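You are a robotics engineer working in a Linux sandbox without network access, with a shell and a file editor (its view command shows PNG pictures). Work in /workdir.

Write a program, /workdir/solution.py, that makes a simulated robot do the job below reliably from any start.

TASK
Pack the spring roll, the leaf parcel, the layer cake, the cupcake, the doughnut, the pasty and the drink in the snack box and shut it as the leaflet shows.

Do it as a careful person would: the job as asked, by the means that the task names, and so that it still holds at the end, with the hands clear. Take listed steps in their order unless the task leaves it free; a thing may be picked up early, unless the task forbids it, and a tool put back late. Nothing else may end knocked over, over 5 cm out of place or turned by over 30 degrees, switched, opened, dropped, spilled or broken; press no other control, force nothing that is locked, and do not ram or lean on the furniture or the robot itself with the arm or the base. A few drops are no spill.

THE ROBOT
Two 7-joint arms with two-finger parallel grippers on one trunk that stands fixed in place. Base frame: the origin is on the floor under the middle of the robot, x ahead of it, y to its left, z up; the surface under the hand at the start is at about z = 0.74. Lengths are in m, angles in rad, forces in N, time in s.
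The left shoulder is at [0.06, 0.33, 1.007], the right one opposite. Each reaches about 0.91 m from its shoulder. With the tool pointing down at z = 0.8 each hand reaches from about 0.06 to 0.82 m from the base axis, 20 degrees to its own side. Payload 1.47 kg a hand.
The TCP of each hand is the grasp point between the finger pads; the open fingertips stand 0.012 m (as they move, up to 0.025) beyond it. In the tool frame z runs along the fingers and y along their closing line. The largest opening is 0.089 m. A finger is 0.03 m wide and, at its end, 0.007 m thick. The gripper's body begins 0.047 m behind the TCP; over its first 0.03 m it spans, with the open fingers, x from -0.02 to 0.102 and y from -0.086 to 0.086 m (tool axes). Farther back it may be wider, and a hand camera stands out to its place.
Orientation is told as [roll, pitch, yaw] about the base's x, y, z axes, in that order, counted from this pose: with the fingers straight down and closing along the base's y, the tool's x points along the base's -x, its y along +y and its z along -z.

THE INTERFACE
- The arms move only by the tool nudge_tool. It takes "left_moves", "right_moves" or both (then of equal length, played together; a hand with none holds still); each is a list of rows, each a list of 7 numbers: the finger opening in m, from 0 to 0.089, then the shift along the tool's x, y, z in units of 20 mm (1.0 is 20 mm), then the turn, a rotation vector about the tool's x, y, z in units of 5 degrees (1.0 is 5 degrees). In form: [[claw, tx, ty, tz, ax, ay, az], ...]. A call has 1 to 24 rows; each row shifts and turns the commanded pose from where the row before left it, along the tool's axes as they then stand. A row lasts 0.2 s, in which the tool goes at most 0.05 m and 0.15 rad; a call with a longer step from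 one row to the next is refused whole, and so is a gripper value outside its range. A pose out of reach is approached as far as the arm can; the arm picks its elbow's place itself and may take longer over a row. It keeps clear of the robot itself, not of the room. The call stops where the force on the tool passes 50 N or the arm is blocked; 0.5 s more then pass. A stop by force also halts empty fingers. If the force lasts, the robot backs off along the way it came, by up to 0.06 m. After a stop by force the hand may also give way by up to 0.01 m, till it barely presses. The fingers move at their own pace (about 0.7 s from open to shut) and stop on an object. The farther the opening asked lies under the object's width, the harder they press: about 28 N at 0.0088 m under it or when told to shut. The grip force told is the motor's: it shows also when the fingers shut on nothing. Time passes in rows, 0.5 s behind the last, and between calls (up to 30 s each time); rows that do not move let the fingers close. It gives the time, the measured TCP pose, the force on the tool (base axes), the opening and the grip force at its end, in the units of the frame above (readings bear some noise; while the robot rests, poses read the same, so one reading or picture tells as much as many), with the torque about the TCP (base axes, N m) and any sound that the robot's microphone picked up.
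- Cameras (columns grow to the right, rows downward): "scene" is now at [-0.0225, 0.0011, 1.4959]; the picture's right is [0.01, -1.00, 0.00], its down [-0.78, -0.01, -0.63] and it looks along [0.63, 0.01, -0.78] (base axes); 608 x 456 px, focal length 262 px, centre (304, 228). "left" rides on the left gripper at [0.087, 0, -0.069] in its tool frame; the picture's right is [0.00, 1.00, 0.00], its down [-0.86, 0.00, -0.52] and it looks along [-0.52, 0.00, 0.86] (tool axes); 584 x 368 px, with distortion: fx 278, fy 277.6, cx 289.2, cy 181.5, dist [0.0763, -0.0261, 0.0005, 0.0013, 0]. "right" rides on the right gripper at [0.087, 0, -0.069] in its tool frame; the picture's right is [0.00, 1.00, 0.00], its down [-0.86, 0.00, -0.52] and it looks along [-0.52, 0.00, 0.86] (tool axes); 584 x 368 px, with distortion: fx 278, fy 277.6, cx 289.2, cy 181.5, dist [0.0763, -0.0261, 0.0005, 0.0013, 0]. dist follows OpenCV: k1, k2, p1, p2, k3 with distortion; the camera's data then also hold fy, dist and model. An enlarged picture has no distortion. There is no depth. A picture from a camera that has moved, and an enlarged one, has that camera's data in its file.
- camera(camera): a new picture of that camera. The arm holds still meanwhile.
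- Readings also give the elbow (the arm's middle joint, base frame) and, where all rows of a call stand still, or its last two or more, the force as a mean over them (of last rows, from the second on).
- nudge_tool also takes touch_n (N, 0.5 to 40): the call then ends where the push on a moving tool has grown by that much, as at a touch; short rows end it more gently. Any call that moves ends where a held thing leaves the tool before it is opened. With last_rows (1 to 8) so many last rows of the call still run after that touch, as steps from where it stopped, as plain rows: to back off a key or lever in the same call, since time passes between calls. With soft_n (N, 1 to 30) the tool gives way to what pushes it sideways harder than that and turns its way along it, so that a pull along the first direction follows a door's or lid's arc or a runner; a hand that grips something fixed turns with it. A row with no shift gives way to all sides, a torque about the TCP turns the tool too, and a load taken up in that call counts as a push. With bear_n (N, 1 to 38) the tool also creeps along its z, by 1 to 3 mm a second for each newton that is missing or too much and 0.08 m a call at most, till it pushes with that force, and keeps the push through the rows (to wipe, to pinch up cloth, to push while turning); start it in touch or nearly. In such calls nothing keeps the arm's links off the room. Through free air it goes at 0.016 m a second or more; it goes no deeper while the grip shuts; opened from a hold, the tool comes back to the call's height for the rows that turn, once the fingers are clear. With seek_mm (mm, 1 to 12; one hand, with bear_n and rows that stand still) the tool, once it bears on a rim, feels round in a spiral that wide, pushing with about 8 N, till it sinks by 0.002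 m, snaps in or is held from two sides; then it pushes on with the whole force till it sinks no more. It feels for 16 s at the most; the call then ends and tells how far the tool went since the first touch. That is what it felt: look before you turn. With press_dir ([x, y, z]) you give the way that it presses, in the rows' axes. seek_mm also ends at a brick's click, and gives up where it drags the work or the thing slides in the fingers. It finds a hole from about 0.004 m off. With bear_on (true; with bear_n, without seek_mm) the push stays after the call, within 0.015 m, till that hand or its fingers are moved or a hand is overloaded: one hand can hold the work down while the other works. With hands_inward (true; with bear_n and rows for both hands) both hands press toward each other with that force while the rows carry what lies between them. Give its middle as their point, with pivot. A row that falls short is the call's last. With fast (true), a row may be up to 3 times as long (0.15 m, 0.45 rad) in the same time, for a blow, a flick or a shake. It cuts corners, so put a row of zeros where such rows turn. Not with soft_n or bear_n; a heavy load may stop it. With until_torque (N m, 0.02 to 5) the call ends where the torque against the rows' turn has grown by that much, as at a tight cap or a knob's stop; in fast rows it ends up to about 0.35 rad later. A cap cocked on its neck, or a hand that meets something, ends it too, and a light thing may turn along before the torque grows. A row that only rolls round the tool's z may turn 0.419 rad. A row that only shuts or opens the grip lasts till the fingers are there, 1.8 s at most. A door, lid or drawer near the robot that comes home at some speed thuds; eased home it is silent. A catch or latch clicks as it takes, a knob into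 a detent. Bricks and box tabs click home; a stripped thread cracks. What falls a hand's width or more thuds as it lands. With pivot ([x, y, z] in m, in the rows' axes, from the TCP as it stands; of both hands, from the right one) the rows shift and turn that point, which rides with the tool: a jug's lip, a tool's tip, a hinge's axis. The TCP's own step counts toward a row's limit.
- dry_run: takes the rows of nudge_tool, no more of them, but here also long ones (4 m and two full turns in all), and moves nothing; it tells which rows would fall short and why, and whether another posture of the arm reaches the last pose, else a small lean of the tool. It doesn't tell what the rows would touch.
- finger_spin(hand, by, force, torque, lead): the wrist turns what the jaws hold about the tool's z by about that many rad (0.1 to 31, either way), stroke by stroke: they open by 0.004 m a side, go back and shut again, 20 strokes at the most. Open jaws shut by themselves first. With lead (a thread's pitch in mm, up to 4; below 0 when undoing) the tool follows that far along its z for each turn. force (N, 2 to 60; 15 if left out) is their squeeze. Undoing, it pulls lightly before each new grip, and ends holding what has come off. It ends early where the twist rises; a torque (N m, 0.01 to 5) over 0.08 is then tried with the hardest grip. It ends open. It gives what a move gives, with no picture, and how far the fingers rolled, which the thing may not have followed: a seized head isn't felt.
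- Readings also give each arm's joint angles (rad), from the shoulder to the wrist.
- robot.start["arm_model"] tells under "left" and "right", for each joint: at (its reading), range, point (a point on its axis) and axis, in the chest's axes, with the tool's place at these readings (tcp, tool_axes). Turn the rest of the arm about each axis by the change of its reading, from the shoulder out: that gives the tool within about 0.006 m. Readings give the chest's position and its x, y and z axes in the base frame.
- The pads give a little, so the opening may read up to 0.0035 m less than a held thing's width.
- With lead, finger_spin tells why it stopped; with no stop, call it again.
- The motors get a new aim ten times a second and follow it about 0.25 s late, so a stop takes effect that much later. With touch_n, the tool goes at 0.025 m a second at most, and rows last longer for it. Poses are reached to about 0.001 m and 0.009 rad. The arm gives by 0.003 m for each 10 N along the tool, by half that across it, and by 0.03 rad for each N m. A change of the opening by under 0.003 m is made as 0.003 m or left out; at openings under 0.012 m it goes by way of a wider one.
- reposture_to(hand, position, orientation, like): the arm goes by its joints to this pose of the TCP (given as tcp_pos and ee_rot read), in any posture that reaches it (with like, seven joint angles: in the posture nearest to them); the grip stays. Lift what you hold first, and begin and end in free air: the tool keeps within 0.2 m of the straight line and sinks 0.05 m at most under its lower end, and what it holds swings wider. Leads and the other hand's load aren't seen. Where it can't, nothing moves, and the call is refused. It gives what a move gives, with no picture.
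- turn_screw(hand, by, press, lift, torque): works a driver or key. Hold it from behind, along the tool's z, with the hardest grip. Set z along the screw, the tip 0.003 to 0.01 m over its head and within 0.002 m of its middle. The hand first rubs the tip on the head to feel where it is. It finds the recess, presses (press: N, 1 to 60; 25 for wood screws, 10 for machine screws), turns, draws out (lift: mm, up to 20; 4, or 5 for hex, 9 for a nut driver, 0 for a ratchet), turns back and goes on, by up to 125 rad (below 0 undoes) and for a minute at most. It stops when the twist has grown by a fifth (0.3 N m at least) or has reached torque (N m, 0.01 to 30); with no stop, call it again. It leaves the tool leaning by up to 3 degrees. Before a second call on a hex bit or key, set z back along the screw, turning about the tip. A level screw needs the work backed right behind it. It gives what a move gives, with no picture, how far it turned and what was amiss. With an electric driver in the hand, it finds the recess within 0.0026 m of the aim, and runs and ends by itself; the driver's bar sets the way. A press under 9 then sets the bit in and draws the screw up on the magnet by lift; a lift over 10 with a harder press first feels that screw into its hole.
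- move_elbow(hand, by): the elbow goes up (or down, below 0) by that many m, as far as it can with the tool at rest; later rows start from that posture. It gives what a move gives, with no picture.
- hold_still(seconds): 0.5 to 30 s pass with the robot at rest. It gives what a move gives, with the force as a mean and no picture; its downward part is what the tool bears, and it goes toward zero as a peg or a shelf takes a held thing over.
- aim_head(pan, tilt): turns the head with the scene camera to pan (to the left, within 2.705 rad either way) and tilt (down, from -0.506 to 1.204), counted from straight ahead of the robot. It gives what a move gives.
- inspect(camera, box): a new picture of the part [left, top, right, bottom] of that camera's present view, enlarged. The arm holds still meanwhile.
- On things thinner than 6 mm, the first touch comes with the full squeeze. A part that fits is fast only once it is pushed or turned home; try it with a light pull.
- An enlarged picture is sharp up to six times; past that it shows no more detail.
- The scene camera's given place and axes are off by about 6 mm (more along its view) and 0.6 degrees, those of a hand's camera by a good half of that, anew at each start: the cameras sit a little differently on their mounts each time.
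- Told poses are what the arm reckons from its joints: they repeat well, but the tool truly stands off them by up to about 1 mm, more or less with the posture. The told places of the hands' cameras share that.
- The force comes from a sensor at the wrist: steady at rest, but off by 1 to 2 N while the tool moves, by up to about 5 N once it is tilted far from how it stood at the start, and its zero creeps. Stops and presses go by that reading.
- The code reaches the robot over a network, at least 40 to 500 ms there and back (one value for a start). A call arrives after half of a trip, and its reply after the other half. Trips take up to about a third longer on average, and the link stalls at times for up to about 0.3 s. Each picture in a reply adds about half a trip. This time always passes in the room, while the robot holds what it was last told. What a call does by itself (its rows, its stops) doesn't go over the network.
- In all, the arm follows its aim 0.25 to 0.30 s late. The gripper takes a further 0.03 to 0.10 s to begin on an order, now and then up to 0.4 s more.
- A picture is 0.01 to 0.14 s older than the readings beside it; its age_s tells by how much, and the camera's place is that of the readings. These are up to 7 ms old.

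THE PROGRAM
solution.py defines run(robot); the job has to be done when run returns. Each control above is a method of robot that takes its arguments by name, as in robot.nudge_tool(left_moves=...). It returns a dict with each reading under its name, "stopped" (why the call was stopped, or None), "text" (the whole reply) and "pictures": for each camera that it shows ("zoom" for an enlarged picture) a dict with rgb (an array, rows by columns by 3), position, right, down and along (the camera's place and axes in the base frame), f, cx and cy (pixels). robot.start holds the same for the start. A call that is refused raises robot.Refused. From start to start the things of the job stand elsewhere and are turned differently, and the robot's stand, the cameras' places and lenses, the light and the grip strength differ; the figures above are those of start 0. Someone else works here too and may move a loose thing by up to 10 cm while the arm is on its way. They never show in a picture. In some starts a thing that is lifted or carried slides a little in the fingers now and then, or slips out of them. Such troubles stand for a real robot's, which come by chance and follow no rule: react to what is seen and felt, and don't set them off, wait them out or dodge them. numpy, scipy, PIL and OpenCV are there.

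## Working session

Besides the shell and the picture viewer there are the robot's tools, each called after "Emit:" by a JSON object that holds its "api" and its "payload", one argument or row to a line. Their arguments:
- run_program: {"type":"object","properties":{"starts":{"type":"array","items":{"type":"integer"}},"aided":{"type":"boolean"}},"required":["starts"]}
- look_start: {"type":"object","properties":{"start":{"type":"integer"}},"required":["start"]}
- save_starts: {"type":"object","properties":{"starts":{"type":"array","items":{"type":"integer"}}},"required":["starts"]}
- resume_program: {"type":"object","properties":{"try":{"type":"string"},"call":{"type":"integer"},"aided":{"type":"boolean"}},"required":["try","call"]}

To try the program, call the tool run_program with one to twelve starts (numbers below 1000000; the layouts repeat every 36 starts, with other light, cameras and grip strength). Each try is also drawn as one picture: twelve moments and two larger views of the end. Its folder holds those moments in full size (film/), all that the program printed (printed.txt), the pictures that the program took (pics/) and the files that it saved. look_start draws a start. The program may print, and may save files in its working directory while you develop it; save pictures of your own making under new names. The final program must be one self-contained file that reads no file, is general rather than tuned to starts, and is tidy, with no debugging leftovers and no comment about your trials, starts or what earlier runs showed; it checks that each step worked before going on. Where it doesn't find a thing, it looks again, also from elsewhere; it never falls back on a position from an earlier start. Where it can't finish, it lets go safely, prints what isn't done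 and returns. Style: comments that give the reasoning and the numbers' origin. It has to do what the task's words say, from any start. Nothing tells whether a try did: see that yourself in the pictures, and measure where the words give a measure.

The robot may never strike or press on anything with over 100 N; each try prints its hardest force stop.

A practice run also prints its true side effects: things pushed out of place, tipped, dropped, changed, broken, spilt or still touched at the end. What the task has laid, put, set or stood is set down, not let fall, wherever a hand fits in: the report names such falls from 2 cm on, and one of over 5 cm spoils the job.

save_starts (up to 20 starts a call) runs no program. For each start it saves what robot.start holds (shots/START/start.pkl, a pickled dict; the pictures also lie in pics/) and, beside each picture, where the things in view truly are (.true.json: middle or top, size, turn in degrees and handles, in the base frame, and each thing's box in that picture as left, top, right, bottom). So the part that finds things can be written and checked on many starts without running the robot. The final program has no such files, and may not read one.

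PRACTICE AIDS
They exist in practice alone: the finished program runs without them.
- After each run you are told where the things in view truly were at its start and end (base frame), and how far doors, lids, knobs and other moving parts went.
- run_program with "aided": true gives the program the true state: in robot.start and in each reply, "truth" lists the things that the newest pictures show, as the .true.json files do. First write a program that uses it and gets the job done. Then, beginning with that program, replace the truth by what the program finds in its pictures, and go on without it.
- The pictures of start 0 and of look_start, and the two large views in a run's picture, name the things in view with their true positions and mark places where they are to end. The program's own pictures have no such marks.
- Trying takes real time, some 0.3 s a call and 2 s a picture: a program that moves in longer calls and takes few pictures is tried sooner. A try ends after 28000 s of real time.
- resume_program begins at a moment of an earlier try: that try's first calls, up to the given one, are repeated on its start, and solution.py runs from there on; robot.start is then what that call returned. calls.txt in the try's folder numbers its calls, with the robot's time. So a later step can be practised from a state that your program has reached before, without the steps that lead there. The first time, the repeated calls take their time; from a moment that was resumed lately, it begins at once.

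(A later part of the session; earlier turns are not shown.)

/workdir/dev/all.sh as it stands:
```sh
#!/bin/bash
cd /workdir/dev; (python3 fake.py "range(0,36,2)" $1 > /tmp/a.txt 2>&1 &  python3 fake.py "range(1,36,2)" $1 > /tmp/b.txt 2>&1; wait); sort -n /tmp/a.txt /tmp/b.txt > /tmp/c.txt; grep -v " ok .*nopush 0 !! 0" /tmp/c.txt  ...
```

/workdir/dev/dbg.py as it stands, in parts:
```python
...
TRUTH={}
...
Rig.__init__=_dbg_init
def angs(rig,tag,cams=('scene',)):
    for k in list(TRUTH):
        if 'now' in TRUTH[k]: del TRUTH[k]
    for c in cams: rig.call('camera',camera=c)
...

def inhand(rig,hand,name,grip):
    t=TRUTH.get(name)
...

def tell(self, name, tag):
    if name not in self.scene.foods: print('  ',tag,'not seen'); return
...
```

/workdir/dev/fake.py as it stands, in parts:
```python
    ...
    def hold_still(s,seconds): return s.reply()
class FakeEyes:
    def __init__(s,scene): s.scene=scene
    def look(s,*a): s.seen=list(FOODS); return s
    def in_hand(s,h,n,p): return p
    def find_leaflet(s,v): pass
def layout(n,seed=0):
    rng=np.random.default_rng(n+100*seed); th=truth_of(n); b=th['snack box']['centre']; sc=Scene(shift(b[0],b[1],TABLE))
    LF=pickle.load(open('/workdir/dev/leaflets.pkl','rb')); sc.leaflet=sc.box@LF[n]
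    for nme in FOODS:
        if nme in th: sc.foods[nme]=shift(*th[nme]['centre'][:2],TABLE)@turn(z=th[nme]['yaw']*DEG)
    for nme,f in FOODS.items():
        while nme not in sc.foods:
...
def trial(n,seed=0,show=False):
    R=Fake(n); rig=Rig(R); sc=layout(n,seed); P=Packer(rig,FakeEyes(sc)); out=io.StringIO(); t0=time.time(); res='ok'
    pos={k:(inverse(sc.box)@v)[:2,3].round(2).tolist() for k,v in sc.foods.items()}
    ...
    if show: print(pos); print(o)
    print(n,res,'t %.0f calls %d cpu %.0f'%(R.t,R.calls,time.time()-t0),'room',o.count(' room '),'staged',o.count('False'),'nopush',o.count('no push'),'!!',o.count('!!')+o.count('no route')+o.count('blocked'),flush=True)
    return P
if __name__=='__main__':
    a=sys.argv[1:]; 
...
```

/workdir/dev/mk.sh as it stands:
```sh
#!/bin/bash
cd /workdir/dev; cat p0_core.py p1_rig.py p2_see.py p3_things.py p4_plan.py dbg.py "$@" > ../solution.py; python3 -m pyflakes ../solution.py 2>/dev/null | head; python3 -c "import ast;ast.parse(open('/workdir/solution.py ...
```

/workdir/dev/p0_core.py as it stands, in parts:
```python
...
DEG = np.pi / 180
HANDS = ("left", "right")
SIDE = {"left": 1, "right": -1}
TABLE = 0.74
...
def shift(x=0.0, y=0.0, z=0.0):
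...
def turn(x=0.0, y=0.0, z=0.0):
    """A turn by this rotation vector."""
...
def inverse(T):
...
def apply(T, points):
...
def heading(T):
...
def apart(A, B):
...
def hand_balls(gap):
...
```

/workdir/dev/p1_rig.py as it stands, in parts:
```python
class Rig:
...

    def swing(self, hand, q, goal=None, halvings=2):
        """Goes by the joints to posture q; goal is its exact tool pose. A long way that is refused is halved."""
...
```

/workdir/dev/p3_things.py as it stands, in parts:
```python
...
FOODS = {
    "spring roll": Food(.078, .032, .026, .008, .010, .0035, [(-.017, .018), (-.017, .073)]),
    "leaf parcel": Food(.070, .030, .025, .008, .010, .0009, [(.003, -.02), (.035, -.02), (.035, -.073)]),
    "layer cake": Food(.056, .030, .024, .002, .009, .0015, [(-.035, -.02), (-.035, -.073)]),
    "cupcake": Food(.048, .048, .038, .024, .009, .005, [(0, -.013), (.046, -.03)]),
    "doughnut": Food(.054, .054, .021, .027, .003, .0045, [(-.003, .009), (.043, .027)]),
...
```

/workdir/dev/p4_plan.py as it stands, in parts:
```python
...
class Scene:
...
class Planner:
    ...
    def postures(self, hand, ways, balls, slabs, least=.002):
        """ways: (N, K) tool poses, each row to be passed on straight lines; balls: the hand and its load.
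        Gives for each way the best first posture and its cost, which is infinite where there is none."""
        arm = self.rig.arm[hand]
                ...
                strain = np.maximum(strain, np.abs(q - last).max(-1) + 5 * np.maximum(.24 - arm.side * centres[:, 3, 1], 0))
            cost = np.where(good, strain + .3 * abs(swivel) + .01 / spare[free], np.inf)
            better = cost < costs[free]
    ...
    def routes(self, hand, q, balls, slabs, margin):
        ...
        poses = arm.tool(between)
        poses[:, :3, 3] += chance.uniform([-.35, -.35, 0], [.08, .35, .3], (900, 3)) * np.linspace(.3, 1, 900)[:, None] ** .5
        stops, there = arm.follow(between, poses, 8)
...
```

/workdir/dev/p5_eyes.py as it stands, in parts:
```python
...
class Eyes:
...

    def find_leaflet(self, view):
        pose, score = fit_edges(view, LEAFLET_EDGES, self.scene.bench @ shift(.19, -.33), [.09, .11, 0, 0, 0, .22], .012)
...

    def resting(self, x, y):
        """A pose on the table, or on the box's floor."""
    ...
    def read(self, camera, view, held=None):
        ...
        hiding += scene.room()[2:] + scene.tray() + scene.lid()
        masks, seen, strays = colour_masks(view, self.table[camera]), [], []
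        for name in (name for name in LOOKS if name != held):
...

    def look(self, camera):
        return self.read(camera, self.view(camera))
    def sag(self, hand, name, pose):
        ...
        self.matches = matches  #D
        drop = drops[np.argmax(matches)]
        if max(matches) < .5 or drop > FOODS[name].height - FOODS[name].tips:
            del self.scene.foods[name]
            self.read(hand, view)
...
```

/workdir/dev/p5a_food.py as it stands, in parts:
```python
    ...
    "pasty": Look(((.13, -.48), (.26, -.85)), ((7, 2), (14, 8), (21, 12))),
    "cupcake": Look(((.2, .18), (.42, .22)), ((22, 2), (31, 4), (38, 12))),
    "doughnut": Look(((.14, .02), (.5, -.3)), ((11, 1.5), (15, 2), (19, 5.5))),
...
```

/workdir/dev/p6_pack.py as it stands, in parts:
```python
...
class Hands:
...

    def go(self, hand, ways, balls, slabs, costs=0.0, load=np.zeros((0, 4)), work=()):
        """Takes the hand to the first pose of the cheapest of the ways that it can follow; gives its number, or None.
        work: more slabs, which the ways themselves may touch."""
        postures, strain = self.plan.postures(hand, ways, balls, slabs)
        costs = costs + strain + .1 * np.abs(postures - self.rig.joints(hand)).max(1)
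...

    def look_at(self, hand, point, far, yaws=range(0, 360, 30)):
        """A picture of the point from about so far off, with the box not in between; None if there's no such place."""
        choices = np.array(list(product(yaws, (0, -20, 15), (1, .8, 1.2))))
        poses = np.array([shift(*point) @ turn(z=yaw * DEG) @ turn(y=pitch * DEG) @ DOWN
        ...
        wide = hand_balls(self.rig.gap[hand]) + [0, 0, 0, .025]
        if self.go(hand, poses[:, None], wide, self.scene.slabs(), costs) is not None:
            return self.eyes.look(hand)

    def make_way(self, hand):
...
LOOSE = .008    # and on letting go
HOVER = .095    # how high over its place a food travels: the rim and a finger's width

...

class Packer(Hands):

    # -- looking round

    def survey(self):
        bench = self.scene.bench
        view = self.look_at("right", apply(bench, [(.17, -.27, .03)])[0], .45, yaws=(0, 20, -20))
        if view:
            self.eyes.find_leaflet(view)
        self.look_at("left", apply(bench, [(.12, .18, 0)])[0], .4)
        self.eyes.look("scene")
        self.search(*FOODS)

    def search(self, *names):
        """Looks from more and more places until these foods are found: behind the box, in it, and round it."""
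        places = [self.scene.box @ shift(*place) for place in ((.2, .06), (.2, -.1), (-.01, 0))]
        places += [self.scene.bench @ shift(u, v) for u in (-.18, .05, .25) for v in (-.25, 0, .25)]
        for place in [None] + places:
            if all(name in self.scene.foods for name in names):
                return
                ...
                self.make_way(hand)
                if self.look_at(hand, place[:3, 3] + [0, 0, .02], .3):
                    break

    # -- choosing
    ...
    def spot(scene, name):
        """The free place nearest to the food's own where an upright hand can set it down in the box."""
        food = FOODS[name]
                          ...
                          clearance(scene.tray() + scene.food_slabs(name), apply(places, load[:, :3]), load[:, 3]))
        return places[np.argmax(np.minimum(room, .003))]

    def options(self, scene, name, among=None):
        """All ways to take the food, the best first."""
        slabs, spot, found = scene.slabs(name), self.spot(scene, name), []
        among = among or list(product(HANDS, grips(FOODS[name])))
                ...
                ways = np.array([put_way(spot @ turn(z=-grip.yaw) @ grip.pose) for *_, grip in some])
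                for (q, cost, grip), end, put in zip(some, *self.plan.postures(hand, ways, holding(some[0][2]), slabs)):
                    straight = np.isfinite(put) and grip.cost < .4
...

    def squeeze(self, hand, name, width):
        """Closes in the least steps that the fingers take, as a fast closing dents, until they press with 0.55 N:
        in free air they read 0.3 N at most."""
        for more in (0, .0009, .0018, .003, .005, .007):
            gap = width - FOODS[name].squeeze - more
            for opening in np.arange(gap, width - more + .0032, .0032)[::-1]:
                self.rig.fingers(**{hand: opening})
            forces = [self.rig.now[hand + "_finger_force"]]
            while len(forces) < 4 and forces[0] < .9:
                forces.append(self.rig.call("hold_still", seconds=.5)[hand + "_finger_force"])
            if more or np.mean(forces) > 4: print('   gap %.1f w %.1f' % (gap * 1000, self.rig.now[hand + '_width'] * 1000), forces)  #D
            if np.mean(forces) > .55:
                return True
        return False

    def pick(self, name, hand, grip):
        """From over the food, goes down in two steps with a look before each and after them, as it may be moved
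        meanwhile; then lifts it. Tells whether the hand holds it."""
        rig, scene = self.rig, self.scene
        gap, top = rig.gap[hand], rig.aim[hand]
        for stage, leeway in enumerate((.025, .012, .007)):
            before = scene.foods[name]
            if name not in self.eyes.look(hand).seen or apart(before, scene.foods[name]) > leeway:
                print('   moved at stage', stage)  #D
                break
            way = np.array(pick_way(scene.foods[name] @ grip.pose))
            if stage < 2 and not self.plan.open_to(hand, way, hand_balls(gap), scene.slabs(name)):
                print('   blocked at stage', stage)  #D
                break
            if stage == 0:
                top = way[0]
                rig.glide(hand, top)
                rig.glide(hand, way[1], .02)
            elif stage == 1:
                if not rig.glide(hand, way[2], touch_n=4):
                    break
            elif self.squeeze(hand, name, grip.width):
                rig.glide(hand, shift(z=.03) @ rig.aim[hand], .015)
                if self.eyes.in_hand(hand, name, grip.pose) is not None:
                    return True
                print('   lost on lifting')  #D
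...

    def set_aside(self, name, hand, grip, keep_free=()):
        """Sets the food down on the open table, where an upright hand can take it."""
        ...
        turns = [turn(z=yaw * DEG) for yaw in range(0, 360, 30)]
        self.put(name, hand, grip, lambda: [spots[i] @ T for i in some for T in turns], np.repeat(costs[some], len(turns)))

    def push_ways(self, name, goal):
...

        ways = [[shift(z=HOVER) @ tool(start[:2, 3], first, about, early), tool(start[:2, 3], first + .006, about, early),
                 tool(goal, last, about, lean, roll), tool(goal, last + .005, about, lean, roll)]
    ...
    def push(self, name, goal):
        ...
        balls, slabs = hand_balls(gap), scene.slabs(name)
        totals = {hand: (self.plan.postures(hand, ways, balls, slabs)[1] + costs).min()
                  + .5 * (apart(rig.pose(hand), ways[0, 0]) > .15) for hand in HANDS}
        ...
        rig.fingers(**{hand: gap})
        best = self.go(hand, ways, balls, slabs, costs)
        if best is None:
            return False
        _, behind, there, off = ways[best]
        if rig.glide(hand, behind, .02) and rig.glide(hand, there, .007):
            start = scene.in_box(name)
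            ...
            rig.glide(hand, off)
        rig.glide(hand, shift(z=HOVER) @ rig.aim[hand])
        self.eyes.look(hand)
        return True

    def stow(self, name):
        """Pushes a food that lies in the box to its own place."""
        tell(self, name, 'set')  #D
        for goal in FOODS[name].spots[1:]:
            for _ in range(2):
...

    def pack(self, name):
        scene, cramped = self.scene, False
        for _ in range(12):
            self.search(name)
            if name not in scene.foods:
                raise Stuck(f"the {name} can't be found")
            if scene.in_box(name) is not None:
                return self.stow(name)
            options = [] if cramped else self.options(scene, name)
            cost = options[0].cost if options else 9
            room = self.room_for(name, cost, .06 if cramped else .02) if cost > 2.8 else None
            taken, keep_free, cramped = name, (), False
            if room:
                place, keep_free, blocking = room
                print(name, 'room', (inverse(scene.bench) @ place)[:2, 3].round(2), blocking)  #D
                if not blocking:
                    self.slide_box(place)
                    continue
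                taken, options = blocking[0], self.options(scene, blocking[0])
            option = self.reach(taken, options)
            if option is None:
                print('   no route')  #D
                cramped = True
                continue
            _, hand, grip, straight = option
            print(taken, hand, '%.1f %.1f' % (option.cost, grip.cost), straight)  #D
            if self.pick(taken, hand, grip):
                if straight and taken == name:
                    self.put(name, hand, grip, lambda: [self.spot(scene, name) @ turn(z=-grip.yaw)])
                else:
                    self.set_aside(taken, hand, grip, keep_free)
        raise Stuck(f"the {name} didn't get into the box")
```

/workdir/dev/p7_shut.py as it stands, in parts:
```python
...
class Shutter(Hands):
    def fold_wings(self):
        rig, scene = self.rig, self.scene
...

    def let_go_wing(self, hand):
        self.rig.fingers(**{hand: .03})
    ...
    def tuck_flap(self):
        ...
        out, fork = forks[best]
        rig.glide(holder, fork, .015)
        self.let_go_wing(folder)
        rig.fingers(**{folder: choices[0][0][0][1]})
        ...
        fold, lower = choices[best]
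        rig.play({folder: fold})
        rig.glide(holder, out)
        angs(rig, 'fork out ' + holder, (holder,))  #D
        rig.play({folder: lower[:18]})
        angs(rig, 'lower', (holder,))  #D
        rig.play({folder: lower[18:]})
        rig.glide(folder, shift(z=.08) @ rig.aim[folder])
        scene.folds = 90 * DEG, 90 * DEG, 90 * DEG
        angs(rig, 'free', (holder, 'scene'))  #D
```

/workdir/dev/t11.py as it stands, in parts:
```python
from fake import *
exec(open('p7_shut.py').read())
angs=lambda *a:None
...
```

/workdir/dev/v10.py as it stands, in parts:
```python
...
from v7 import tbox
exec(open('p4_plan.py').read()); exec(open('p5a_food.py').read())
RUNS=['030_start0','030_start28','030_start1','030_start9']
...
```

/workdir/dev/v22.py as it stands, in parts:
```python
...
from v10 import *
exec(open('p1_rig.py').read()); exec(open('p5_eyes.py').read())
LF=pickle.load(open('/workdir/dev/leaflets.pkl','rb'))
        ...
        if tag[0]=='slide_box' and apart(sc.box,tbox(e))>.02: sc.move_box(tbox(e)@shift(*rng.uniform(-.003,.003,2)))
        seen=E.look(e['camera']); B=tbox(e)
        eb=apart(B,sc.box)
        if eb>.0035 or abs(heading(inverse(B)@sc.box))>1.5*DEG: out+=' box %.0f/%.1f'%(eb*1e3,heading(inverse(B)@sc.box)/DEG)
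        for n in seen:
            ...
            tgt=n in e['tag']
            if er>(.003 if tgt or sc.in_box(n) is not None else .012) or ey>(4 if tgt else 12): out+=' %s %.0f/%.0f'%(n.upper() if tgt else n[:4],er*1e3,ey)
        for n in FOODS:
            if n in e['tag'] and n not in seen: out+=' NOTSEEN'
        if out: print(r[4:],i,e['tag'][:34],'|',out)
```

```bash
cd /workdir/dev; python3 - <<'E'
s=open('p5a_food.py').read()
s=s.replace("((22, 2), (31, 4), (38, 12))","((22, 1), (32, 3), (39, 11))"); open('p5a_food.py','w').write(s)
s=open('p5_eyes.py').read()
old=s[s.index("        masks, seen, strays"):s.index("    def look(self")]
new='''        masks, seen, clear_sights = colour_masks(view, self.table[camera]), set(), []
        for name in (name for name in LOOKS if name != held):
            food, old, slabs = FOODS[name], scene.foods.get(name), hiding + scene.food_slabs(name)
            sights = [] if old is None else [fit_food(view, masks, name, old, slabs)]
            if sights and sights[0].match > .6 and sights[0].share > .25 and apart(old, sights[0].pose) < .01:
                seen.add(name)
            else:
                turns = np.array([0, 45, -45, 90]) * DEG if food.length > food.width else [0]
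                sights = [fit_food(view, masks, name, guess @ turn(z=0 if old is None else heading(old)), slabs, turns)
                          for guess in self.patches(view, masks[name], name)
                          if old is None or apart(old, guess) < .14]  # no one moves it by more than 0.1
            for sight in sights: self.log(name, 'old' if name in seen else 'new', sight, view)  #D
            # A food matches its outline by 0.8 or more unless it is far off; glow and shadow by 0.65 at most.
            clear_sights += [(name, sight) for sight in sights if sight.match > .72 and sight.share > .6]
        booked = {}
        for name, sight in sorted(clear_sights, key=lambda item: -item[1].match):
            if name not in booked and all(apart(sight.pose, pose) > .022 for pose in booked.values()):
                booked[name] = sight.pose
                if name not in scene.foods or self.differs(view, scene.foods[name], sight.pose):
                    scene.foods[name] = sight.pose
        return seen | set(booked)

'''
s=s.replace(old,new)
s=s.replace("drop = drops[np.argmax(matches)]","drop = drops[np.argmax(matches - 2 * drops)]  # where the picture leaves it open, the lesser")
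open('p5_eyes.py','w').write(s)
s=open('v22.py').read()
s=s.replace("seen=E.look(e['camera'])","LG={}; Eyes.log=lambda self,n,k,f,v:LG.setdefault(n,[]).append('%s %.2f %.2f'%(k,f.match,f.share)); seen=E.look(e['camera'])")
s=s.replace("n[:4],er*1e3,ey)","n[:4],er*1e3,ey)+str(LG[n])").replace("out+=' NOTSEEN'","out+=' NOTSEEN'+str(LG.get(n))").replace("if eb>.0035 or","if eb>.0035 and i>4 or")
open('v22.py','w').write(s)
E
(python3 v22.py 030_start28 030_start0 > /tmp/a.txt 2>&1 & python3 v22.py 030_start1 030_start9 > /tmp/b.txt 2>&1; wait); cat /tmp/a.txt /tmp/b.txt | cut -c1-190
```

```text
start28 8 pick pack spring roll 1 |  past 2/14['old 0.82 0.69']
start28 23 pick pack layer cake 1 |  LAYER CAKE 22/1['new 0.93 1.00']
start28 39 put pack cupcake  |  leaf 4/2['old 0.93 0.68']
start28 40 push stow cupcake  |  spri 4/1['old 0.89 0.99']
start28 53 push stow doughnut  |  spri 3/1['old 0.89 1.00']
start28 57 in_hand pick pasty  sag 0.008 true 0.000 match 0.81
start28 65 put pack pasty  |  PASTY 5/1['old 0.90 0.92']
start28 77 put pack drink  |  leaf 3/1['old 0.96 0.68'] past 9/4['old 0.88 0.75'] cupc 3/0['old 0.89 0.70'] spri 5/1['old 0.88 0.96']
start28 78 slide_box run   |  past 8/4['old 0.91 0.52'] cupc 6/0['old 0.90 0.65'] spri 4/1['old 0.91 0.88']
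start28 79 slide_box run   |  leaf 6/0['old 0.89 0.81'] past 9/4['old 0.89 0.53'] cupc 5/0['old 0.80 0.61']
start0 34 in_hand pick layer cake  sag 0.0 true 0.000 match 0.69
start0 35 in_hand put layer cake  sag 0.0 true 0.000 match 0.72
start0 44 pick pack doughnut 0 |  cupc 6/0['old 0.91 0.86']
start0 47 in_hand pick doughnut  sag 0.018000000000000002 true 0.032 match 0.87
start0 48 in_hand put doughnut  sag None true 0.095 match 0.39
start0 49 pick pack doughnut 0 |  cupc 6/0['old 0.93 0.90']
start1 15 in_hand pick pasty  sag 0.002 true 0.000 match 0.75
start1 16 in_hand put pasty  sag 0.0 true 0.000 match 0.74
start1 32 in_hand put layer cake  sag 0.002 true 0.005 match 0.87
start1 45 in_hand put doughnut  sag 0.0 true 0.003 match 0.94
start1 99 in_hand put doughnut  sag None true 0.095 match 0.05
start1 109 in_hand pick doughnut  sag None true 0.030 match 0.47
```

```bash
cd /workdir/dev; cp p6_pack.py old_p6.py; python3 - <<'E'
s=open('p4_plan.py').read()
s=s.replace(".01 / spare[free], np.inf)",".01 / (spare[free] - least + .002), np.inf)")
s=s.replace('''balls: the hand and its load.
''','''balls: the hand and its load, which
        have to stay the distance least off the slabs.
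''')
open('p4_plan.py','w').write(s)

s=open('p3_things.py').read()
s=s.replace("[(.003, -.02), (.035, -.02)","[(.006, -.02), (.035, -.02)").replace("(.046, -.03)]","(.046, -.028)]")
open('p3_things.py','w').write(s)

s=open('p5_eyes.py').read()
old=s[s.index("    def find_leaflet"):s.index("    def resting")]
new='''    def find_leaflet(self, camera):
        view = self.view(camera)
        pose, score = fit_edges(view, LEAFLET_EDGES, self.scene.bench @ shift(.19, -.33), [.09, .11, 0, 0, 0, .22], .012)
        print('leaflet', (inverse(self.scene.bench) @ pose)[:2, 3].round(3), round(heading(pose) / DEG, 1), round(score, 2))  #D
        if score > .2:
            self.scene.leaflet = pose
        self.read(camera, view)

'''
s=s.replace(old,new)
old=s[s.index("        drop = drops[np.argmax"):s.index("            del self.scene.foods[name]")]
new='''        # Where the picture leaves it open, the lesser slide counts; where it shows nothing, the fingers' force.
        drop = drops[np.argmax(matches - 2 * drops)] if max(matches) > .5 else None
        if drop is None and self.rig.grips(hand):
            drop = 0.0
        if drop is None or drop > .016 and not self.rig.grips(hand):
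'''
s=s.replace(old,new)
open('p5_eyes.py','w').write(s)

s=open('p1_rig.py').read()
s=s.replace('''    def swing(self''','''    def grips(self, hand):
        """Whether the fingers press on something. In free air they read 0.3 N at most; single readings jump about."""
        return np.median([self.call("hold_still", seconds=.5)[hand + "_finger_force"] for _ in range(3)]) > .55

    def swing(self''')
open('p1_rig.py','w').write(s)

s=open('p6_pack.py').read()
def rep(a,b,new):
    global s
    i=s.index(a); j=s.index(b,i); s=s[:i]+new+s[j:]
s=s.replace("load=np.zeros((0, 4)), work=()):","load=np.zeros((0, 4)), work=(), least=.002):").replace("postures, strain = self.plan.postures(hand, ways, balls, slabs)","postures, strain = self.plan.postures(hand, ways, balls, slabs, least)")
s=s.replace('''    def look_at(self, hand, point, far, yaws=range(0, 360, 30)):
        """A picture of the point from about so far off, with the box not in between; None if there's no such place."""
''','''    def face(self, hand, point, far, yaws=range(0, 360, 30)):
        """Aims the hand's camera at the point from about so far off, with the box not in between, if it can."""
''')
s=s.replace('''        if self.go(hand, poses[:, None], wide, self.scene.slabs(), costs) is not None:
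            return self.eyes.look(hand)
''','''        return self.go(hand, poses[:, None], wide, self.scene.slabs(), costs) is not None
''')
rep("    def survey(self):","    def search(",'''    def survey(self):
        """Measures the box and the leaflet from near by, and finds the foods."""
        scene = self.scene
        self.make_way("right")
        if self.face("right", apply(scene.box, [(.01, 0, RIM)])[0], .26, yaws=(0, 30, -30)):
            self.eyes.look("right")
        scene.bench = scene.box
        for far in (.45, .35):
            if scene.leaflet is None and self.face("right", apply(scene.bench, [(.17, -.27, .03)])[0], far, yaws=(0, 20, -20)):
                self.eyes.find_leaflet("right")
        if self.face("left", apply(scene.bench, [(.12, .18, 0)])[0], .4):
            self.eyes.look("left")
        self.search(*FOODS)

''')
s=s.replace('''                if self.look_at(hand, place[:3, 3] + [0, 0, .02], .3):
                    break
''','''                if self.face(hand, place[:3, 3] + [0, 0, .02], .3):
                    self.eyes.look(hand)
                    break

    def confirm(self, names, seen=()):
        """Looks into the box from the front and the sides until these foods have shown; those that don't are forgotten."""
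        missing = set(names) - set(seen)
        for hand, yaws in (("right", (0, 30)), ("left", (-60, -90)), ("right", (60, 90))):
            if missing:
                print('   confirm', missing)  #D
                self.make_way(hand)
                if self.face(hand, apply(self.scene.box, [(-.01, 0, .06)])[0], .22, yaws):
                    missing -= self.eyes.look(hand)
        for name in missing:
            self.scene.foods.pop(name, None)
''')
s=s.replace('''where an upright hand can set it down in the box."""''','''where an upright hand can set it down in the box, and the room
        that it leaves all round, up to 3 mm."""''')
s=s.replace('''        return places[np.argmax(np.minimum(room, .003))]
''','''        room = np.minimum(room, .003)
        return places[room.argmax()], room.max()
''')
s=s.replace("slabs, spot, found = scene.slabs(name), self.spot(scene, name), []","slabs, (spot, room), found = scene.slabs(name), self.spot(scene, name), []")
s=s.replace("*self.plan.postures(hand, ways, holding(some[0][2]), slabs)):","*self.plan.postures(hand, ways, holding(some[0][2]), slabs, room - .002)):")
rep("    def squeeze(self","    def set_aside",'''    def squeeze(self, hand, name, width):
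        """Closes in the least steps that the fingers take, as a fast closing dents, until they press on the food."""
        for more in (0, .0009, .0018, .003, .005, .007):
            gap = width - FOODS[name].squeeze - more
            for opening in np.arange(gap, width - more + .0032, .0032)[::-1]:
                self.rig.fingers(**{hand: opening})
            f0 = self.rig.now[hand + '_finger_force']  #D
            if self.rig.grips(hand):
                if more or f0 > 4 and name != 'drink': print('   gap %.1f w %.1f' % (gap * 1000, self.rig.now[hand + '_width'] * 1000), f0, self.rig.now[hand + '_finger_force'])  #D
                return True
        return False

    def pick(self, name, hand, grip):
        """From over the food, goes down in two steps with a look before each and after them, as it may be moved
        meanwhile; then lifts it. Gives the grip as it turned out, or None with the hand back up and empty."""
        rig, scene = self.rig, self.scene
        gap, top = rig.gap[hand], rig.aim[hand]
        for stage, leeway in enumerate((.025, .012, .008)):
            before, seen = scene.foods[name], name in self.eyes.look(hand)
            food = scene.foods[name]
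            if not seen or apart(before, food) > leeway or abs(heading(inverse(before) @ food)) > 20 * leeway:
                print('   moved at stage', stage, seen, apart(before, food).round(3))  #D
                break
            way = np.array(pick_way(food @ grip.pose))
            if stage < 2 and not self.plan.open_to(hand, way, hand_balls(gap), scene.slabs(name)):
                print('   blocked at stage', stage)  #D
                break
            if stage == 0:
                top = way[0]
                rig.glide(hand, top)
                rig.glide(hand, way[1], .02)
            elif stage == 1:
                if not rig.glide(hand, way[2], touch_n=4):
                    break
            elif self.squeeze(hand, name, grip.width):
                # The fingers centre it and set it square; along the pads it stays where it was seen.
                low, along = rig.aim[hand], np.array([np.cos(grip.yaw), np.sin(grip.yaw), 0])
                off = along @ ((inverse(food) @ low)[:3, 3] - grip.pose[:3, 3])
                grip = grip._replace(pose=shift(*off * along) @ grip.pose)
                rig.glide(hand, shift(z=.03) @ low, .015)
                sag = self.eyes.sag(hand, name, grip.pose)
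                if sag is not None and sag < .007:
                    return grip
                print('   on lifting', sag)  #D
                if sag is not None:  # it hangs by its top edge, and is better taken anew
                    rig.glide(hand, shift(z=sag - .002) @ low, .003, touch_n=2)
                    scene.foods[name] = food
        rig.fingers(**{hand: gap})
        rig.glide(hand, top)
        if name not in self.eyes.look(hand):
            scene.foods.pop(name, None)
        return None

    def put(self, name, hand, grip, places, costs=0.0, least=.002):
        """Carries the food to the best of places(), and sets it down there. Tells whether the hand is free again."""
        rig, scene = self.rig, self.scene
        load = food_balls(FOODS[name], inverse(grip.pose))
        for patience in (.006, .006, .02, .02):  # how far over its place it may be let go, if something stops the hand
            ways = np.array([put_way(place @ grip.pose) for place in places()])
            best = self.go(hand, ways, holding(grip), scene.slabs(name), costs, load, least=least)
            sag = self.eyes.sag(hand, name, grip.pose)
            if sag is None:
                print('   lost on the way')  #D
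                return True
            if best is None or apart(ways[best, 2], places()[best] @ grip.pose) > .02:
                continue
            place = places()[best]
            tool = shift(z=sag) @ place @ grip.pose
            rig.glide(hand, shift(z=HOVER) @ tool)
            if rig.glide(hand, shift(z=.012) @ tool, touch_n=4):
                rig.glide(hand, shift(z=-.002 - sag / 2) @ tool, .003, touch_n=2)
            down = rig.aim[hand][2, 3] - tool[2, 3] < patience
            if sag or not down: print('   sag', sag, 'over', (rig.aim[hand][2, 3] - tool[2, 3]).round(3))  #D
            if down:
                rig.fingers(**{hand: min(grip.width + LOOSE, .089)})
                scene.foods[name] = place
            rig.glide(hand, shift(z=HOVER) @ tool)
            if down:
                self.seen = self.eyes.look(hand)
                return True
        return False

''')
s=s.replace('''        self.put(name, hand, grip, lambda: [spots[i] @ T for i in some for T in turns], np.repeat(costs[some], len(turns)))
''','''        if not self.put(name, hand, grip, lambda: [spots[i] @ T for i in some for T in turns], np.repeat(costs[some], len(turns))):
            self.rig.glide(hand, shift(z=TABLE - scene.foods[name][2, 3]) @ self.rig.aim[hand], .003, touch_n=2)
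            raise Stuck(f"there's no way to a place for the {name}")
''')
s=s.replace("first + .006, about, early)","first + .005, about, early)")
s=s.replace("totals = {hand: (self.plan.postures(hand, ways, balls, slabs)[1] + costs).min()","totals = {hand: (self.plan.postures(hand, ways, balls, slabs, BRUSH)[1] + costs).min()")
s=s.replace('''        best = self.go(hand, ways, balls, slabs, costs)
        if best is None:
            return False''','''        best = self.go(hand, ways, balls, slabs, costs, least=BRUSH)
        if best is None:
            return False''')
s=s.replace("if rig.glide(hand, behind, .02) and rig.glide(hand, there, .007):","if rig.glide(hand, behind, touch_n=4) and rig.glide(hand, there, .007):")
s=s.replace('''        rig.glide(hand, shift(z=HOVER) @ rig.aim[hand])
        self.eyes.look(hand)
        return True
''','''        rig.glide(hand, shift(z=HOVER) @ rig.aim[hand])
        self.seen = self.eyes.look(hand)
        return True
''')
s=s.replace("HOVER = .095 ","BRUSH = -.004   # a pushing hand may brush the card, which gives\nHOVER = .095 ")
rep("    def pack(self, name):","        raise Stuck(f\"the {name} didn't get",'''    def pack(self, name):
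        scene, cramped = self.scene, False
        for _ in range(12):
            self.search(name)
            if name not in scene.foods:
                raise Stuck(f"the {name} can't be found")
            if scene.in_box(name) is not None:
                return self.stow(name)
            for other in FOODS:
                if self.spot(scene, name)[1] < 0 and scene.in_box(other) is not None:
                    self.stow(other, last_only=True)
            options = [] if cramped else self.options(scene, name)
            cost = options[0].cost if options else 9
            room = self.room_for(name, cost, .06 if cramped else .02) if cost > 2.8 else None
            taken, keep_free, cramped = name, (), False
            if room:
                place, keep_free, blocking = room
                print(name, 'room', (inverse(scene.bench) @ place)[:2, 3].round(2), blocking)  #D
                if not blocking:
                    self.slide_box(place)
                    continue
                taken, options = blocking[0], self.options(scene, blocking[0])
            option = self.reach(taken, options)
            if option is None:
                print('   no route')  #D
                cramped = True
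                continue
            _, hand, grip, straight = option
            print(taken, hand, '%.1f %.1f' % (option.cost, grip.cost), straight, 'room %.0f' % (self.spot(scene, name)[1] * 1000))  #D
            grip = self.pick(taken, hand, grip)
            if grip is None:
                continue
            if straight and taken == name and self.put(name, hand, grip, lambda: [self.spot(scene, name)[0] @ turn(z=-grip.yaw)],
                                                       least=self.spot(scene, name)[1] - .006):
                if scene.in_box(name) is not None:
                    self.confirm([name], self.seen)
            else:
                self.set_aside(taken, hand, grip, keep_free)
''')
s=s.replace('''    def stow(self, name):''','''    def stow(self, name, last_only=False):''').replace("for goal in FOODS[name].spots[1:]:","for goal in FOODS[name].spots[1:][-1 if last_only else 0:]:")
open('p6_pack.py','w').write(s)

s=open('fake.py').read()
old=s[s.index("class FakeEyes"):s.index("def layout")]
new='''class FakeEyes:
    def __init__(s,scene,rng): s.scene=scene; s.rng=rng; s.last={}
    def look(s,*a):
        for n,P in list(s.scene.foods.items()):
            if s.scene.in_box(n) is not None:
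                L=s.scene.in_box(n)
                if n not in s.last or apart(L,s.last[n])>.001:
                    s.scene.foods[n]=P@shift(*s.rng.normal(0,.002,2))@turn(z=s.rng.normal(0,.03)); s.last[n]=s.scene.in_box(n)
        return set(FOODS)
    def sag(s,h,n,p): return 0.
'''
s=s.replace(old,new).replace("FakeEyes(sc))","FakeEyes(sc,np.random.default_rng(n)))").replace("o.count(' room ')","o.count(' room [')").replace("    print(n,res,","    import re\n    print(n,res,").replace("flush=True)","'tight',[int(x) for x in re.findall(r'True room (-?\\d+)',o) if int(x)<3],flush=True)")
open('fake.py','w').write(s)
E
python3 fake.py "[9]" 0 1 2>&1 | tail -50
```

```text
{'spring roll': [0.05, -0.18], 'leaf parcel': [0.02, -0.32], 'layer cake': [-0.16, 0.0], 'cupcake': [0.16, -0.1], 'doughnut': [0.15, 0.32], 'pasty': [-0.02, 0.25], 'drink': [0.26, -0.09]}
spring roll room [0.   0.08] []
  wall 0.007
spring roll right 0.9 0.0 True room 3
   set [-19  18] -3  t50   pushed [-16  75] -4  t65
leaf parcel right 1.0 0.0 True room 3
   set [  2 -21] -1  t97   pushed [ 37 -16] 2  t109
   pushed [ 35 -78] 3  t124
layer cake right 1.0 0.0 True room 3
   set [-36 -19] 2  t153   pushed [-34 -76] 2  t164
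cupcake right 1.2 0.0 True room 3
cupcake right 0.9 0.0 True room 3
   set [  1 -16]   t229   pushed [ 46 -29]   t240
doughnut left 1.2 0.0 True room 3
   set [-4 11]   t283   pushed [43 25]   t294
pasty left 1.2 0.0 True room 3
   set [-25  22] 1  t324
drink room [-0.12  0.12] []
  wall 0.007
drink right 3.1 0.8 False room 3
drink right 0.5 0.0 True room 3
   set [-27 -27]   t409

9 ok t 410 calls 242 cpu 75 room 2 staged 1 nopush 0 !! 0 tight []
```

```bash
cd /workdir/dev; cat > t13.py <<'E'
from util import *
src=open('fake.py').read(); exec(src[:src.index("if __name__")])
_t=Planner.travel
def tr(self,hand,q,goal,balls,slabs):
    t0=time.time(); r=_t(self,hand,q,goal,balls,slabs)
    if not r: print('TRAVEL FAIL',hand,self.rig.joints(hand).round(2),q.round(2),goal[:3,3],self.spare(hand,np.array([self.rig.joints(hand),q]),np.r_[balls,[[.094,0,-.084,.03]]],slabs),time.time()-t0,file=sys.stderr)
    return r
Planner.travel=tr
trial(int(sys.argv[1]))
E
python3 t13.py 9
```

```text
9 ok t 410 calls 242 cpu 71 room 2 staged 1 nopush 0 !! 0 tight []TRAVEL FAIL right [ 0.34  1.03 -0.    0.95  0.    1.16 -1.45] [ 0.22  0.8   0.7   1.34 -0.52  1.18 -2.18] [0.555  0.077  0.8688] [0.0226 0.007 ] 7.040149688720703
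TRAVEL FAIL right [ 0.34  1.03 -0.    0.95  0.    1.16 -1.45] [ 0.22  0.8   0.7   1.34 -0.52  1.18 -2.18] [0.555  0.077  0.8688] [0.0226 0.007 ] 7.240476369857788
TRAVEL FAIL right [ 0.34  1.03 -0.    0.95  0.    1.16 -1.45] [ 0.22  0.8   0.7   1.34 -0.52  1.18 -2.18] [0.555  0.077  0.8688] [0.0226 0.007 ] 7.145776748657227
TRAVEL FAIL right [ 0.34  1.03 -0.    0.95  0.    1.16 -1.45] [ 0.22  0.8   0.7   1.34 -0.52  1.18 -2.18] [0.555  0.077  0.8688] [0.0226 0.007 ] 7.28294038772583
TRAVEL FAIL right [ 0.34  1.03 -0.    0.95  0.    1.16 -1.45] [ 0.57  0.    0.    2.35  0.    0.79 -0.48] [ 0.42   -0.1     0.8668] [0.0226 0.0878] 9.493483543395996
```

```bash
cd /workdir/dev; python3 - <<'E'
s=open('p4_plan.py').read()
s=s.replace("chance.uniform([-.35, -.35, 0], [.08, .35, .3], (900, 3)) * np.linspace(.3, 1, 900)[:, None] ** .5","chance.uniform([-.35, -.35, 0], [.08, .35, .35], (900, 3)) * chance.choice([.15, .5, 1], (900, 1)) ** [1, 1, .2]")
open('p4_plan.py','w').write(s)
E
python3 t13.py 9; ./all.sh
```

```text
9 ok t 379 calls 222 cpu 26 room 2 staged 1 nopush 0 !! 0 tight []
10 STUCK the layer cake didn't get into the box [0.27, -0.11] t 117 calls 69 cpu 14 room 1 staged 0 nopush 0 !! 12 tight []
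35 ok; mean t 391.943 cpu 29.2571 room 1.97143 staged 1.17143
```

```bash
cd /workdir/dev; python3 fake.py "[10]" 0 1 2>&1 | cut -c1-220 | uniq -c | tail -20; grep -v "tight \[\]" /tmp/c.txt | cut -c1-120
```

```text
      1 {'spring roll': [0.08, -0.19], 'leaf parcel': [-0.05, -0.2], 'cupcake': [-0.09, 0.36], 'doughnut': [0.16, 0.17], 'pasty': [0.03, 0.19], 'drink': [0.28, 0.2], 'layer cake': [0.27, -0.11]}
      1 spring roll room [0.   0.04] []
      1   wall 0.007
      1 spring roll right 0.8 0.0 True room 3
      1    set [-19  17] -1  t49   pushed [-16  72] -1  t61
      1 leaf parcel right 0.9 0.0 True room 3
      1    set [  1 -22] 1  t91   pushed [ 36 -18] -1  t102
      1    pushed [ 36 -73] -2  t117
     12    no route
      1 
      1 10 STUCK the layer cake didn't get into the box [0.27, -0.11] t 117 calls 69 cpu 15 room 1 staged 0 nopush 0 !! 12 tight []
0 ok t 389 calls 232 cpu 23 room 1 staged 2 nopush 0 !! 0 tight [1]
1 ok t 443 calls 262 cpu 38 room 3 staged 2 nopush 0 !! 0 tight [1]
3 ok t 345 calls 202 cpu 19 room 2 staged 0 nopush 0 !! 0 tight [2]
4 ok t 350 calls 209 cpu 24 room 1 staged 1 nopush 0 !! 0 tight [0]
8 ok t 381 calls 224 cpu 26 room 3 staged 0 nopush 0 !! 0 tight [2]
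12 ok t 477 calls 280 cpu 37 room 2 staged 3 nopush 0 !! 0 tight [1]
13 ok t 327 calls 199 cpu 12 room 0 staged 1 nopush 0 !! 0 tight [2]
14 ok t 350 calls 209 cpu 19 room 1 staged 1 nopush 0 !! 0 tight [1]
17 ok t 442 calls 257 cpu 41 room 3 staged 2 nopush 0 !! 0 tight [2]
18 ok t 386 calls 231 cpu 31 room 1 staged 2 nopush 0 !! 0 tight [0]
19 ok t 407 calls 238 cpu 37 room 1 staged 2 nopush 0 !! 0 tight [2]
20 ok t 373 calls 220 cpu 23 room 3 staged 0 nopush 0 !! 0 tight [1]
26 ok t 394 calls 236 cpu 30 room 2 staged 2 nopush 0 !! 0 tight [1]
28 ok t 459 calls 271 cpu 40 room 3 staged 3 nopush 0 !! 0 tight [1]
30 ok t 348 calls 202 cpu 24 room 2 staged 0 nopush 0 !! 0 tight [2]
32 ok t 411 calls 243 cpu 74 room 2 staged 1 nopush 0 !! 0 tight [1]
34 ok t 438 calls 264 cpu 39 room 4 staged 2 nopush 0 !! 0 tight [1]
35 ok t 411 calls 243 cpu 41 room 3 staged 1 nopush 0 !! 0 tight [0]
```

```bash
cd /workdir/dev; python3 - <<'E'
s=open('p6_pack.py').read()
s+='''
    def pack_all(self):
        """Packs them in their order, brings the box back to where it stood, and sees that they are all in it."""
        scene = self.scene
        for _ in range(3):
            for name in FOODS:
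                if scene.in_box(name) is None:
                    self.pack(name)
            self.confirm(FOODS, self.seen)
            for _ in range(3):
                if apart(scene.box, scene.bench) > .02 or abs(heading(inverse(scene.bench) @ scene.box)) > 8 * DEG:
                    self.slide_box(scene.bench)
            if all(scene.in_box(name) is not None for name in FOODS):
                return
        raise Stuck("not all the food stays in the box")
'''
s=s.replace("class Packer(Hands):\n","class Packer(Hands):\n    seen = ()  # the foods in the last picture of the box\n")
open('p6_pack.py','w').write(s)

s=open('p7_shut.py').read()
def rep(a,b,new):
    global s
    i=s.index(a); j=s.index(b,i); s=s[:i]+new+s[j:]
rep("    def fold_wings(self):","    def let_go_wing",'''    def play(self, ways, what):
        if not self.rig.play(ways):
            raise Stuck(f"something stopped the hand at {what}")

    def pinched(self):
        return all(.001 < self.rig.now[hand + "_width"] < .005 for hand in HANDS)  # a wing reads 0.0019

    def pinch_wings(self, steps):
        rig, scene = self.rig, self.scene
        rig.fingers(left=.03, right=.03)
        for _ in range(4):
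            box = scene.box
            for hand in HANDS:
                way = [wing_pinch(box, 0, 0, SIDE[hand], .06)] + [wing_pinch(box, *step, SIDE[hand]) for step in steps[::4]]
                if self.go(hand, np.array([way]), hand_balls(0), scene.room(), work=scene.slabs()) is None:
                    raise Stuck(f"the {hand} hand doesn't get to its wing")
            for hand in HANDS:
                self.eyes.look(hand)
            if apart(box, scene.box) < .01:
                down, up = ([wing_pinch(scene.box, 0, 0, SIDE[hand], back) for hand in HANDS] for back in (0, .06))
                if rig.play({hand: rig.line(rig.aim[hand], goal, .03) for hand, goal in zip(HANDS, down)}, touch_n=4):
                    rig.fingers(left=0, right=0)
                    if self.pinched():
                        return
                print('pinch', [rig.now[h + '_width'] for h in HANDS])  #D
                rig.fingers(left=.03, right=.03)
                for hand, goal in zip(HANDS, up):
                    rig.glide(hand, goal)
        raise Stuck("the fingers don't get hold of the wings")

    def fold_wings(self):
        """Folds both wings in, and lowers the lid by them until they are behind the side walls."""
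        steps = [(0, fold) for fold in np.linspace(0, WINGS_IN, 20)] + [(lid, WINGS_IN) for lid in np.linspace(0, LID_HALF, 21)]
        self.pinch_wings(steps)
        self.scene.folds = LID_HALF, WINGS_IN, 0
        self.play({hand: [(wing_pinch(self.scene.box, *step, SIDE[hand]), 0) for step in steps] for hand in HANDS}, "the wings")
        angs(self.rig, 'wings')  #D
        if not self.pinched():
            raise Stuck("a wing slipped out of the fingers")

''')
s=s.replace("        rig.glide(holder, fork, .015)\n","        self.play({holder: rig.line(out, fork, FORK, .015)}, \"the lid's side\")\n")
s=s.replace("        rig.play({folder: fold})\n","        self.play({folder: fold}, \"the flap\")\n")
rep("        rig.play({folder: lower[:18]})","        rig.glide(folder, shift(z=.08)","        self.play({folder: lower}, \"the lid\")\n")
s=s.replace("        angs(rig, 'fork out ' + holder, (holder,))  #D\n","").replace("        angs(rig, 'free', (holder, 'scene'))  #D\n","")
s+='''
    def shut(self):
        for hand in HANDS:
            self.make_way(hand)
        self.fold_wings()
        self.tuck_flap()
        for hand in HANDS:
            self.make_way(hand)
        for hand,yaws in (("left",(-60,-45,-75)),("right",(0,))):  #D
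            self.rig.fingers(**{hand:.089})  #D
            if self.face(hand, apply(self.scene.box, [(0, 0, RIM)])[0], .28, yaws): self.eyes.view(hand)  #D
            self.make_way(HANDS[hand=="left"])  #D
        angs(self.rig, 'free')  #D


def let_go(rig):
    """Opens the fingers a little and draws them back the way they point."""
    for hand in HANDS:
        rig.fingers(**{hand: max(rig.gap[hand] + LOOSE, .03)})
        rig.glide(hand, rig.aim[hand] @ shift(z=-.08), touch_n=5)


def run(robot):
    rig, scene = Rig(robot), Scene(np.eye(4))
    try:
        eyes = Eyes(rig)
        scene, packer = eyes.scene, Packer(rig, eyes)
        packer.survey()
        report(eyes)  #D
        packer.pack_all()
        Shutter(rig, eyes).shut()
    except (Stuck, robot.Refused) as trouble:
        let_go(rig)
        left_out = [name for name in FOODS if scene.in_box(name) is None]
        print(f"Stopped, as {trouble}. Not packed: {', '.join(left_out) or 'nothing'}. The box isn't shut.")
    else:
        print("All seven are in the box, and it is shut.")
'''
open('p7_shut.py','w').write(s)

s=open('dbg.py').read()
s=s[:s.index("def inhand(")]+s[s.index("def tell("):]
s=s.replace("def angs(rig,tag,cams=('scene',)):\n","def angs(rig,tag,cams=('scene',)):\n    if not TRUTH: return\n")
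s+='''

def report(eyes):
    if not TRUTH: return
    sc=eyes.scene; b=TRUTH['snack box']
    print('survey t%d box'%eyes.rig.now['t'],((sc.box[:2,3]-b['centre'][:2])*1e3).round(),*['%s %s'%(n[:4],('%.0f'%(np.linalg.norm(sc.foods[n][:2,3]-TRUTH[n]['centre'][:2])*1e3) if n in TRUTH else '?') if n in sc.foods else 'MISS') for n in FOODS])
'''
open('dbg.py','w').write(s)
open('dbg2.py','w').write('''

LOG=[]
_view=Eyes.view
def _dbg_view(self,camera):
    import sys
    v=_view(self,camera); fs=[]; f=sys._getframe(1); L={}
    while f and len(fs)<3:
        if f.f_code.co_name not in('look',): fs.append(f.f_code.co_name); L={**{k:f.f_locals[k] for k in('name','stage','pose') if k in f.f_locals},**L}
        f=f.f_back
    sc=getattr(self,'scene',None); r=self.rig
    e=dict(tag=' '.join(fs[:2]+[str(L.get('name','')),str(L.get('stage',''))]),camera=camera,truth=dict(TRUTH),seen=[t['name'] for t in r.now.get('truth') or []],aim=dict(r.aim),gap=dict(r.gap),
           now={k:x for k,x in r.now.items() if k not in('pictures','truth','arm_model')},scene=sc and dict(box=sc.box,bench=sc.bench,leaflet=sc.leaflet,foods=dict(sc.foods),folds=sc.folds))
    if fs[0]=='sag': e['grip']=L['pose']
    LOG.append(e); pickle.dump(LOG,open('log.pkl','wb'))
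    return v
Eyes.view=_dbg_view
''')
open('mk.sh','w').write('''#!/bin/bash
cd /workdir/dev; cat p0_core.py p1_rig.py p2_see.py p3_things.py p4_plan.py dbg.py p5a_food.py p5_eyes.py dbg2.py p6_pack.py p7_shut.py "$@" > ../solution.py; python3 -m pyflakes ../solution.py 2>/dev/null | head; python3 -c "import ast;ast.parse(open('/workdir/solution.py').read())"
''')
E
./mk.sh
```

```text
(no output)
```

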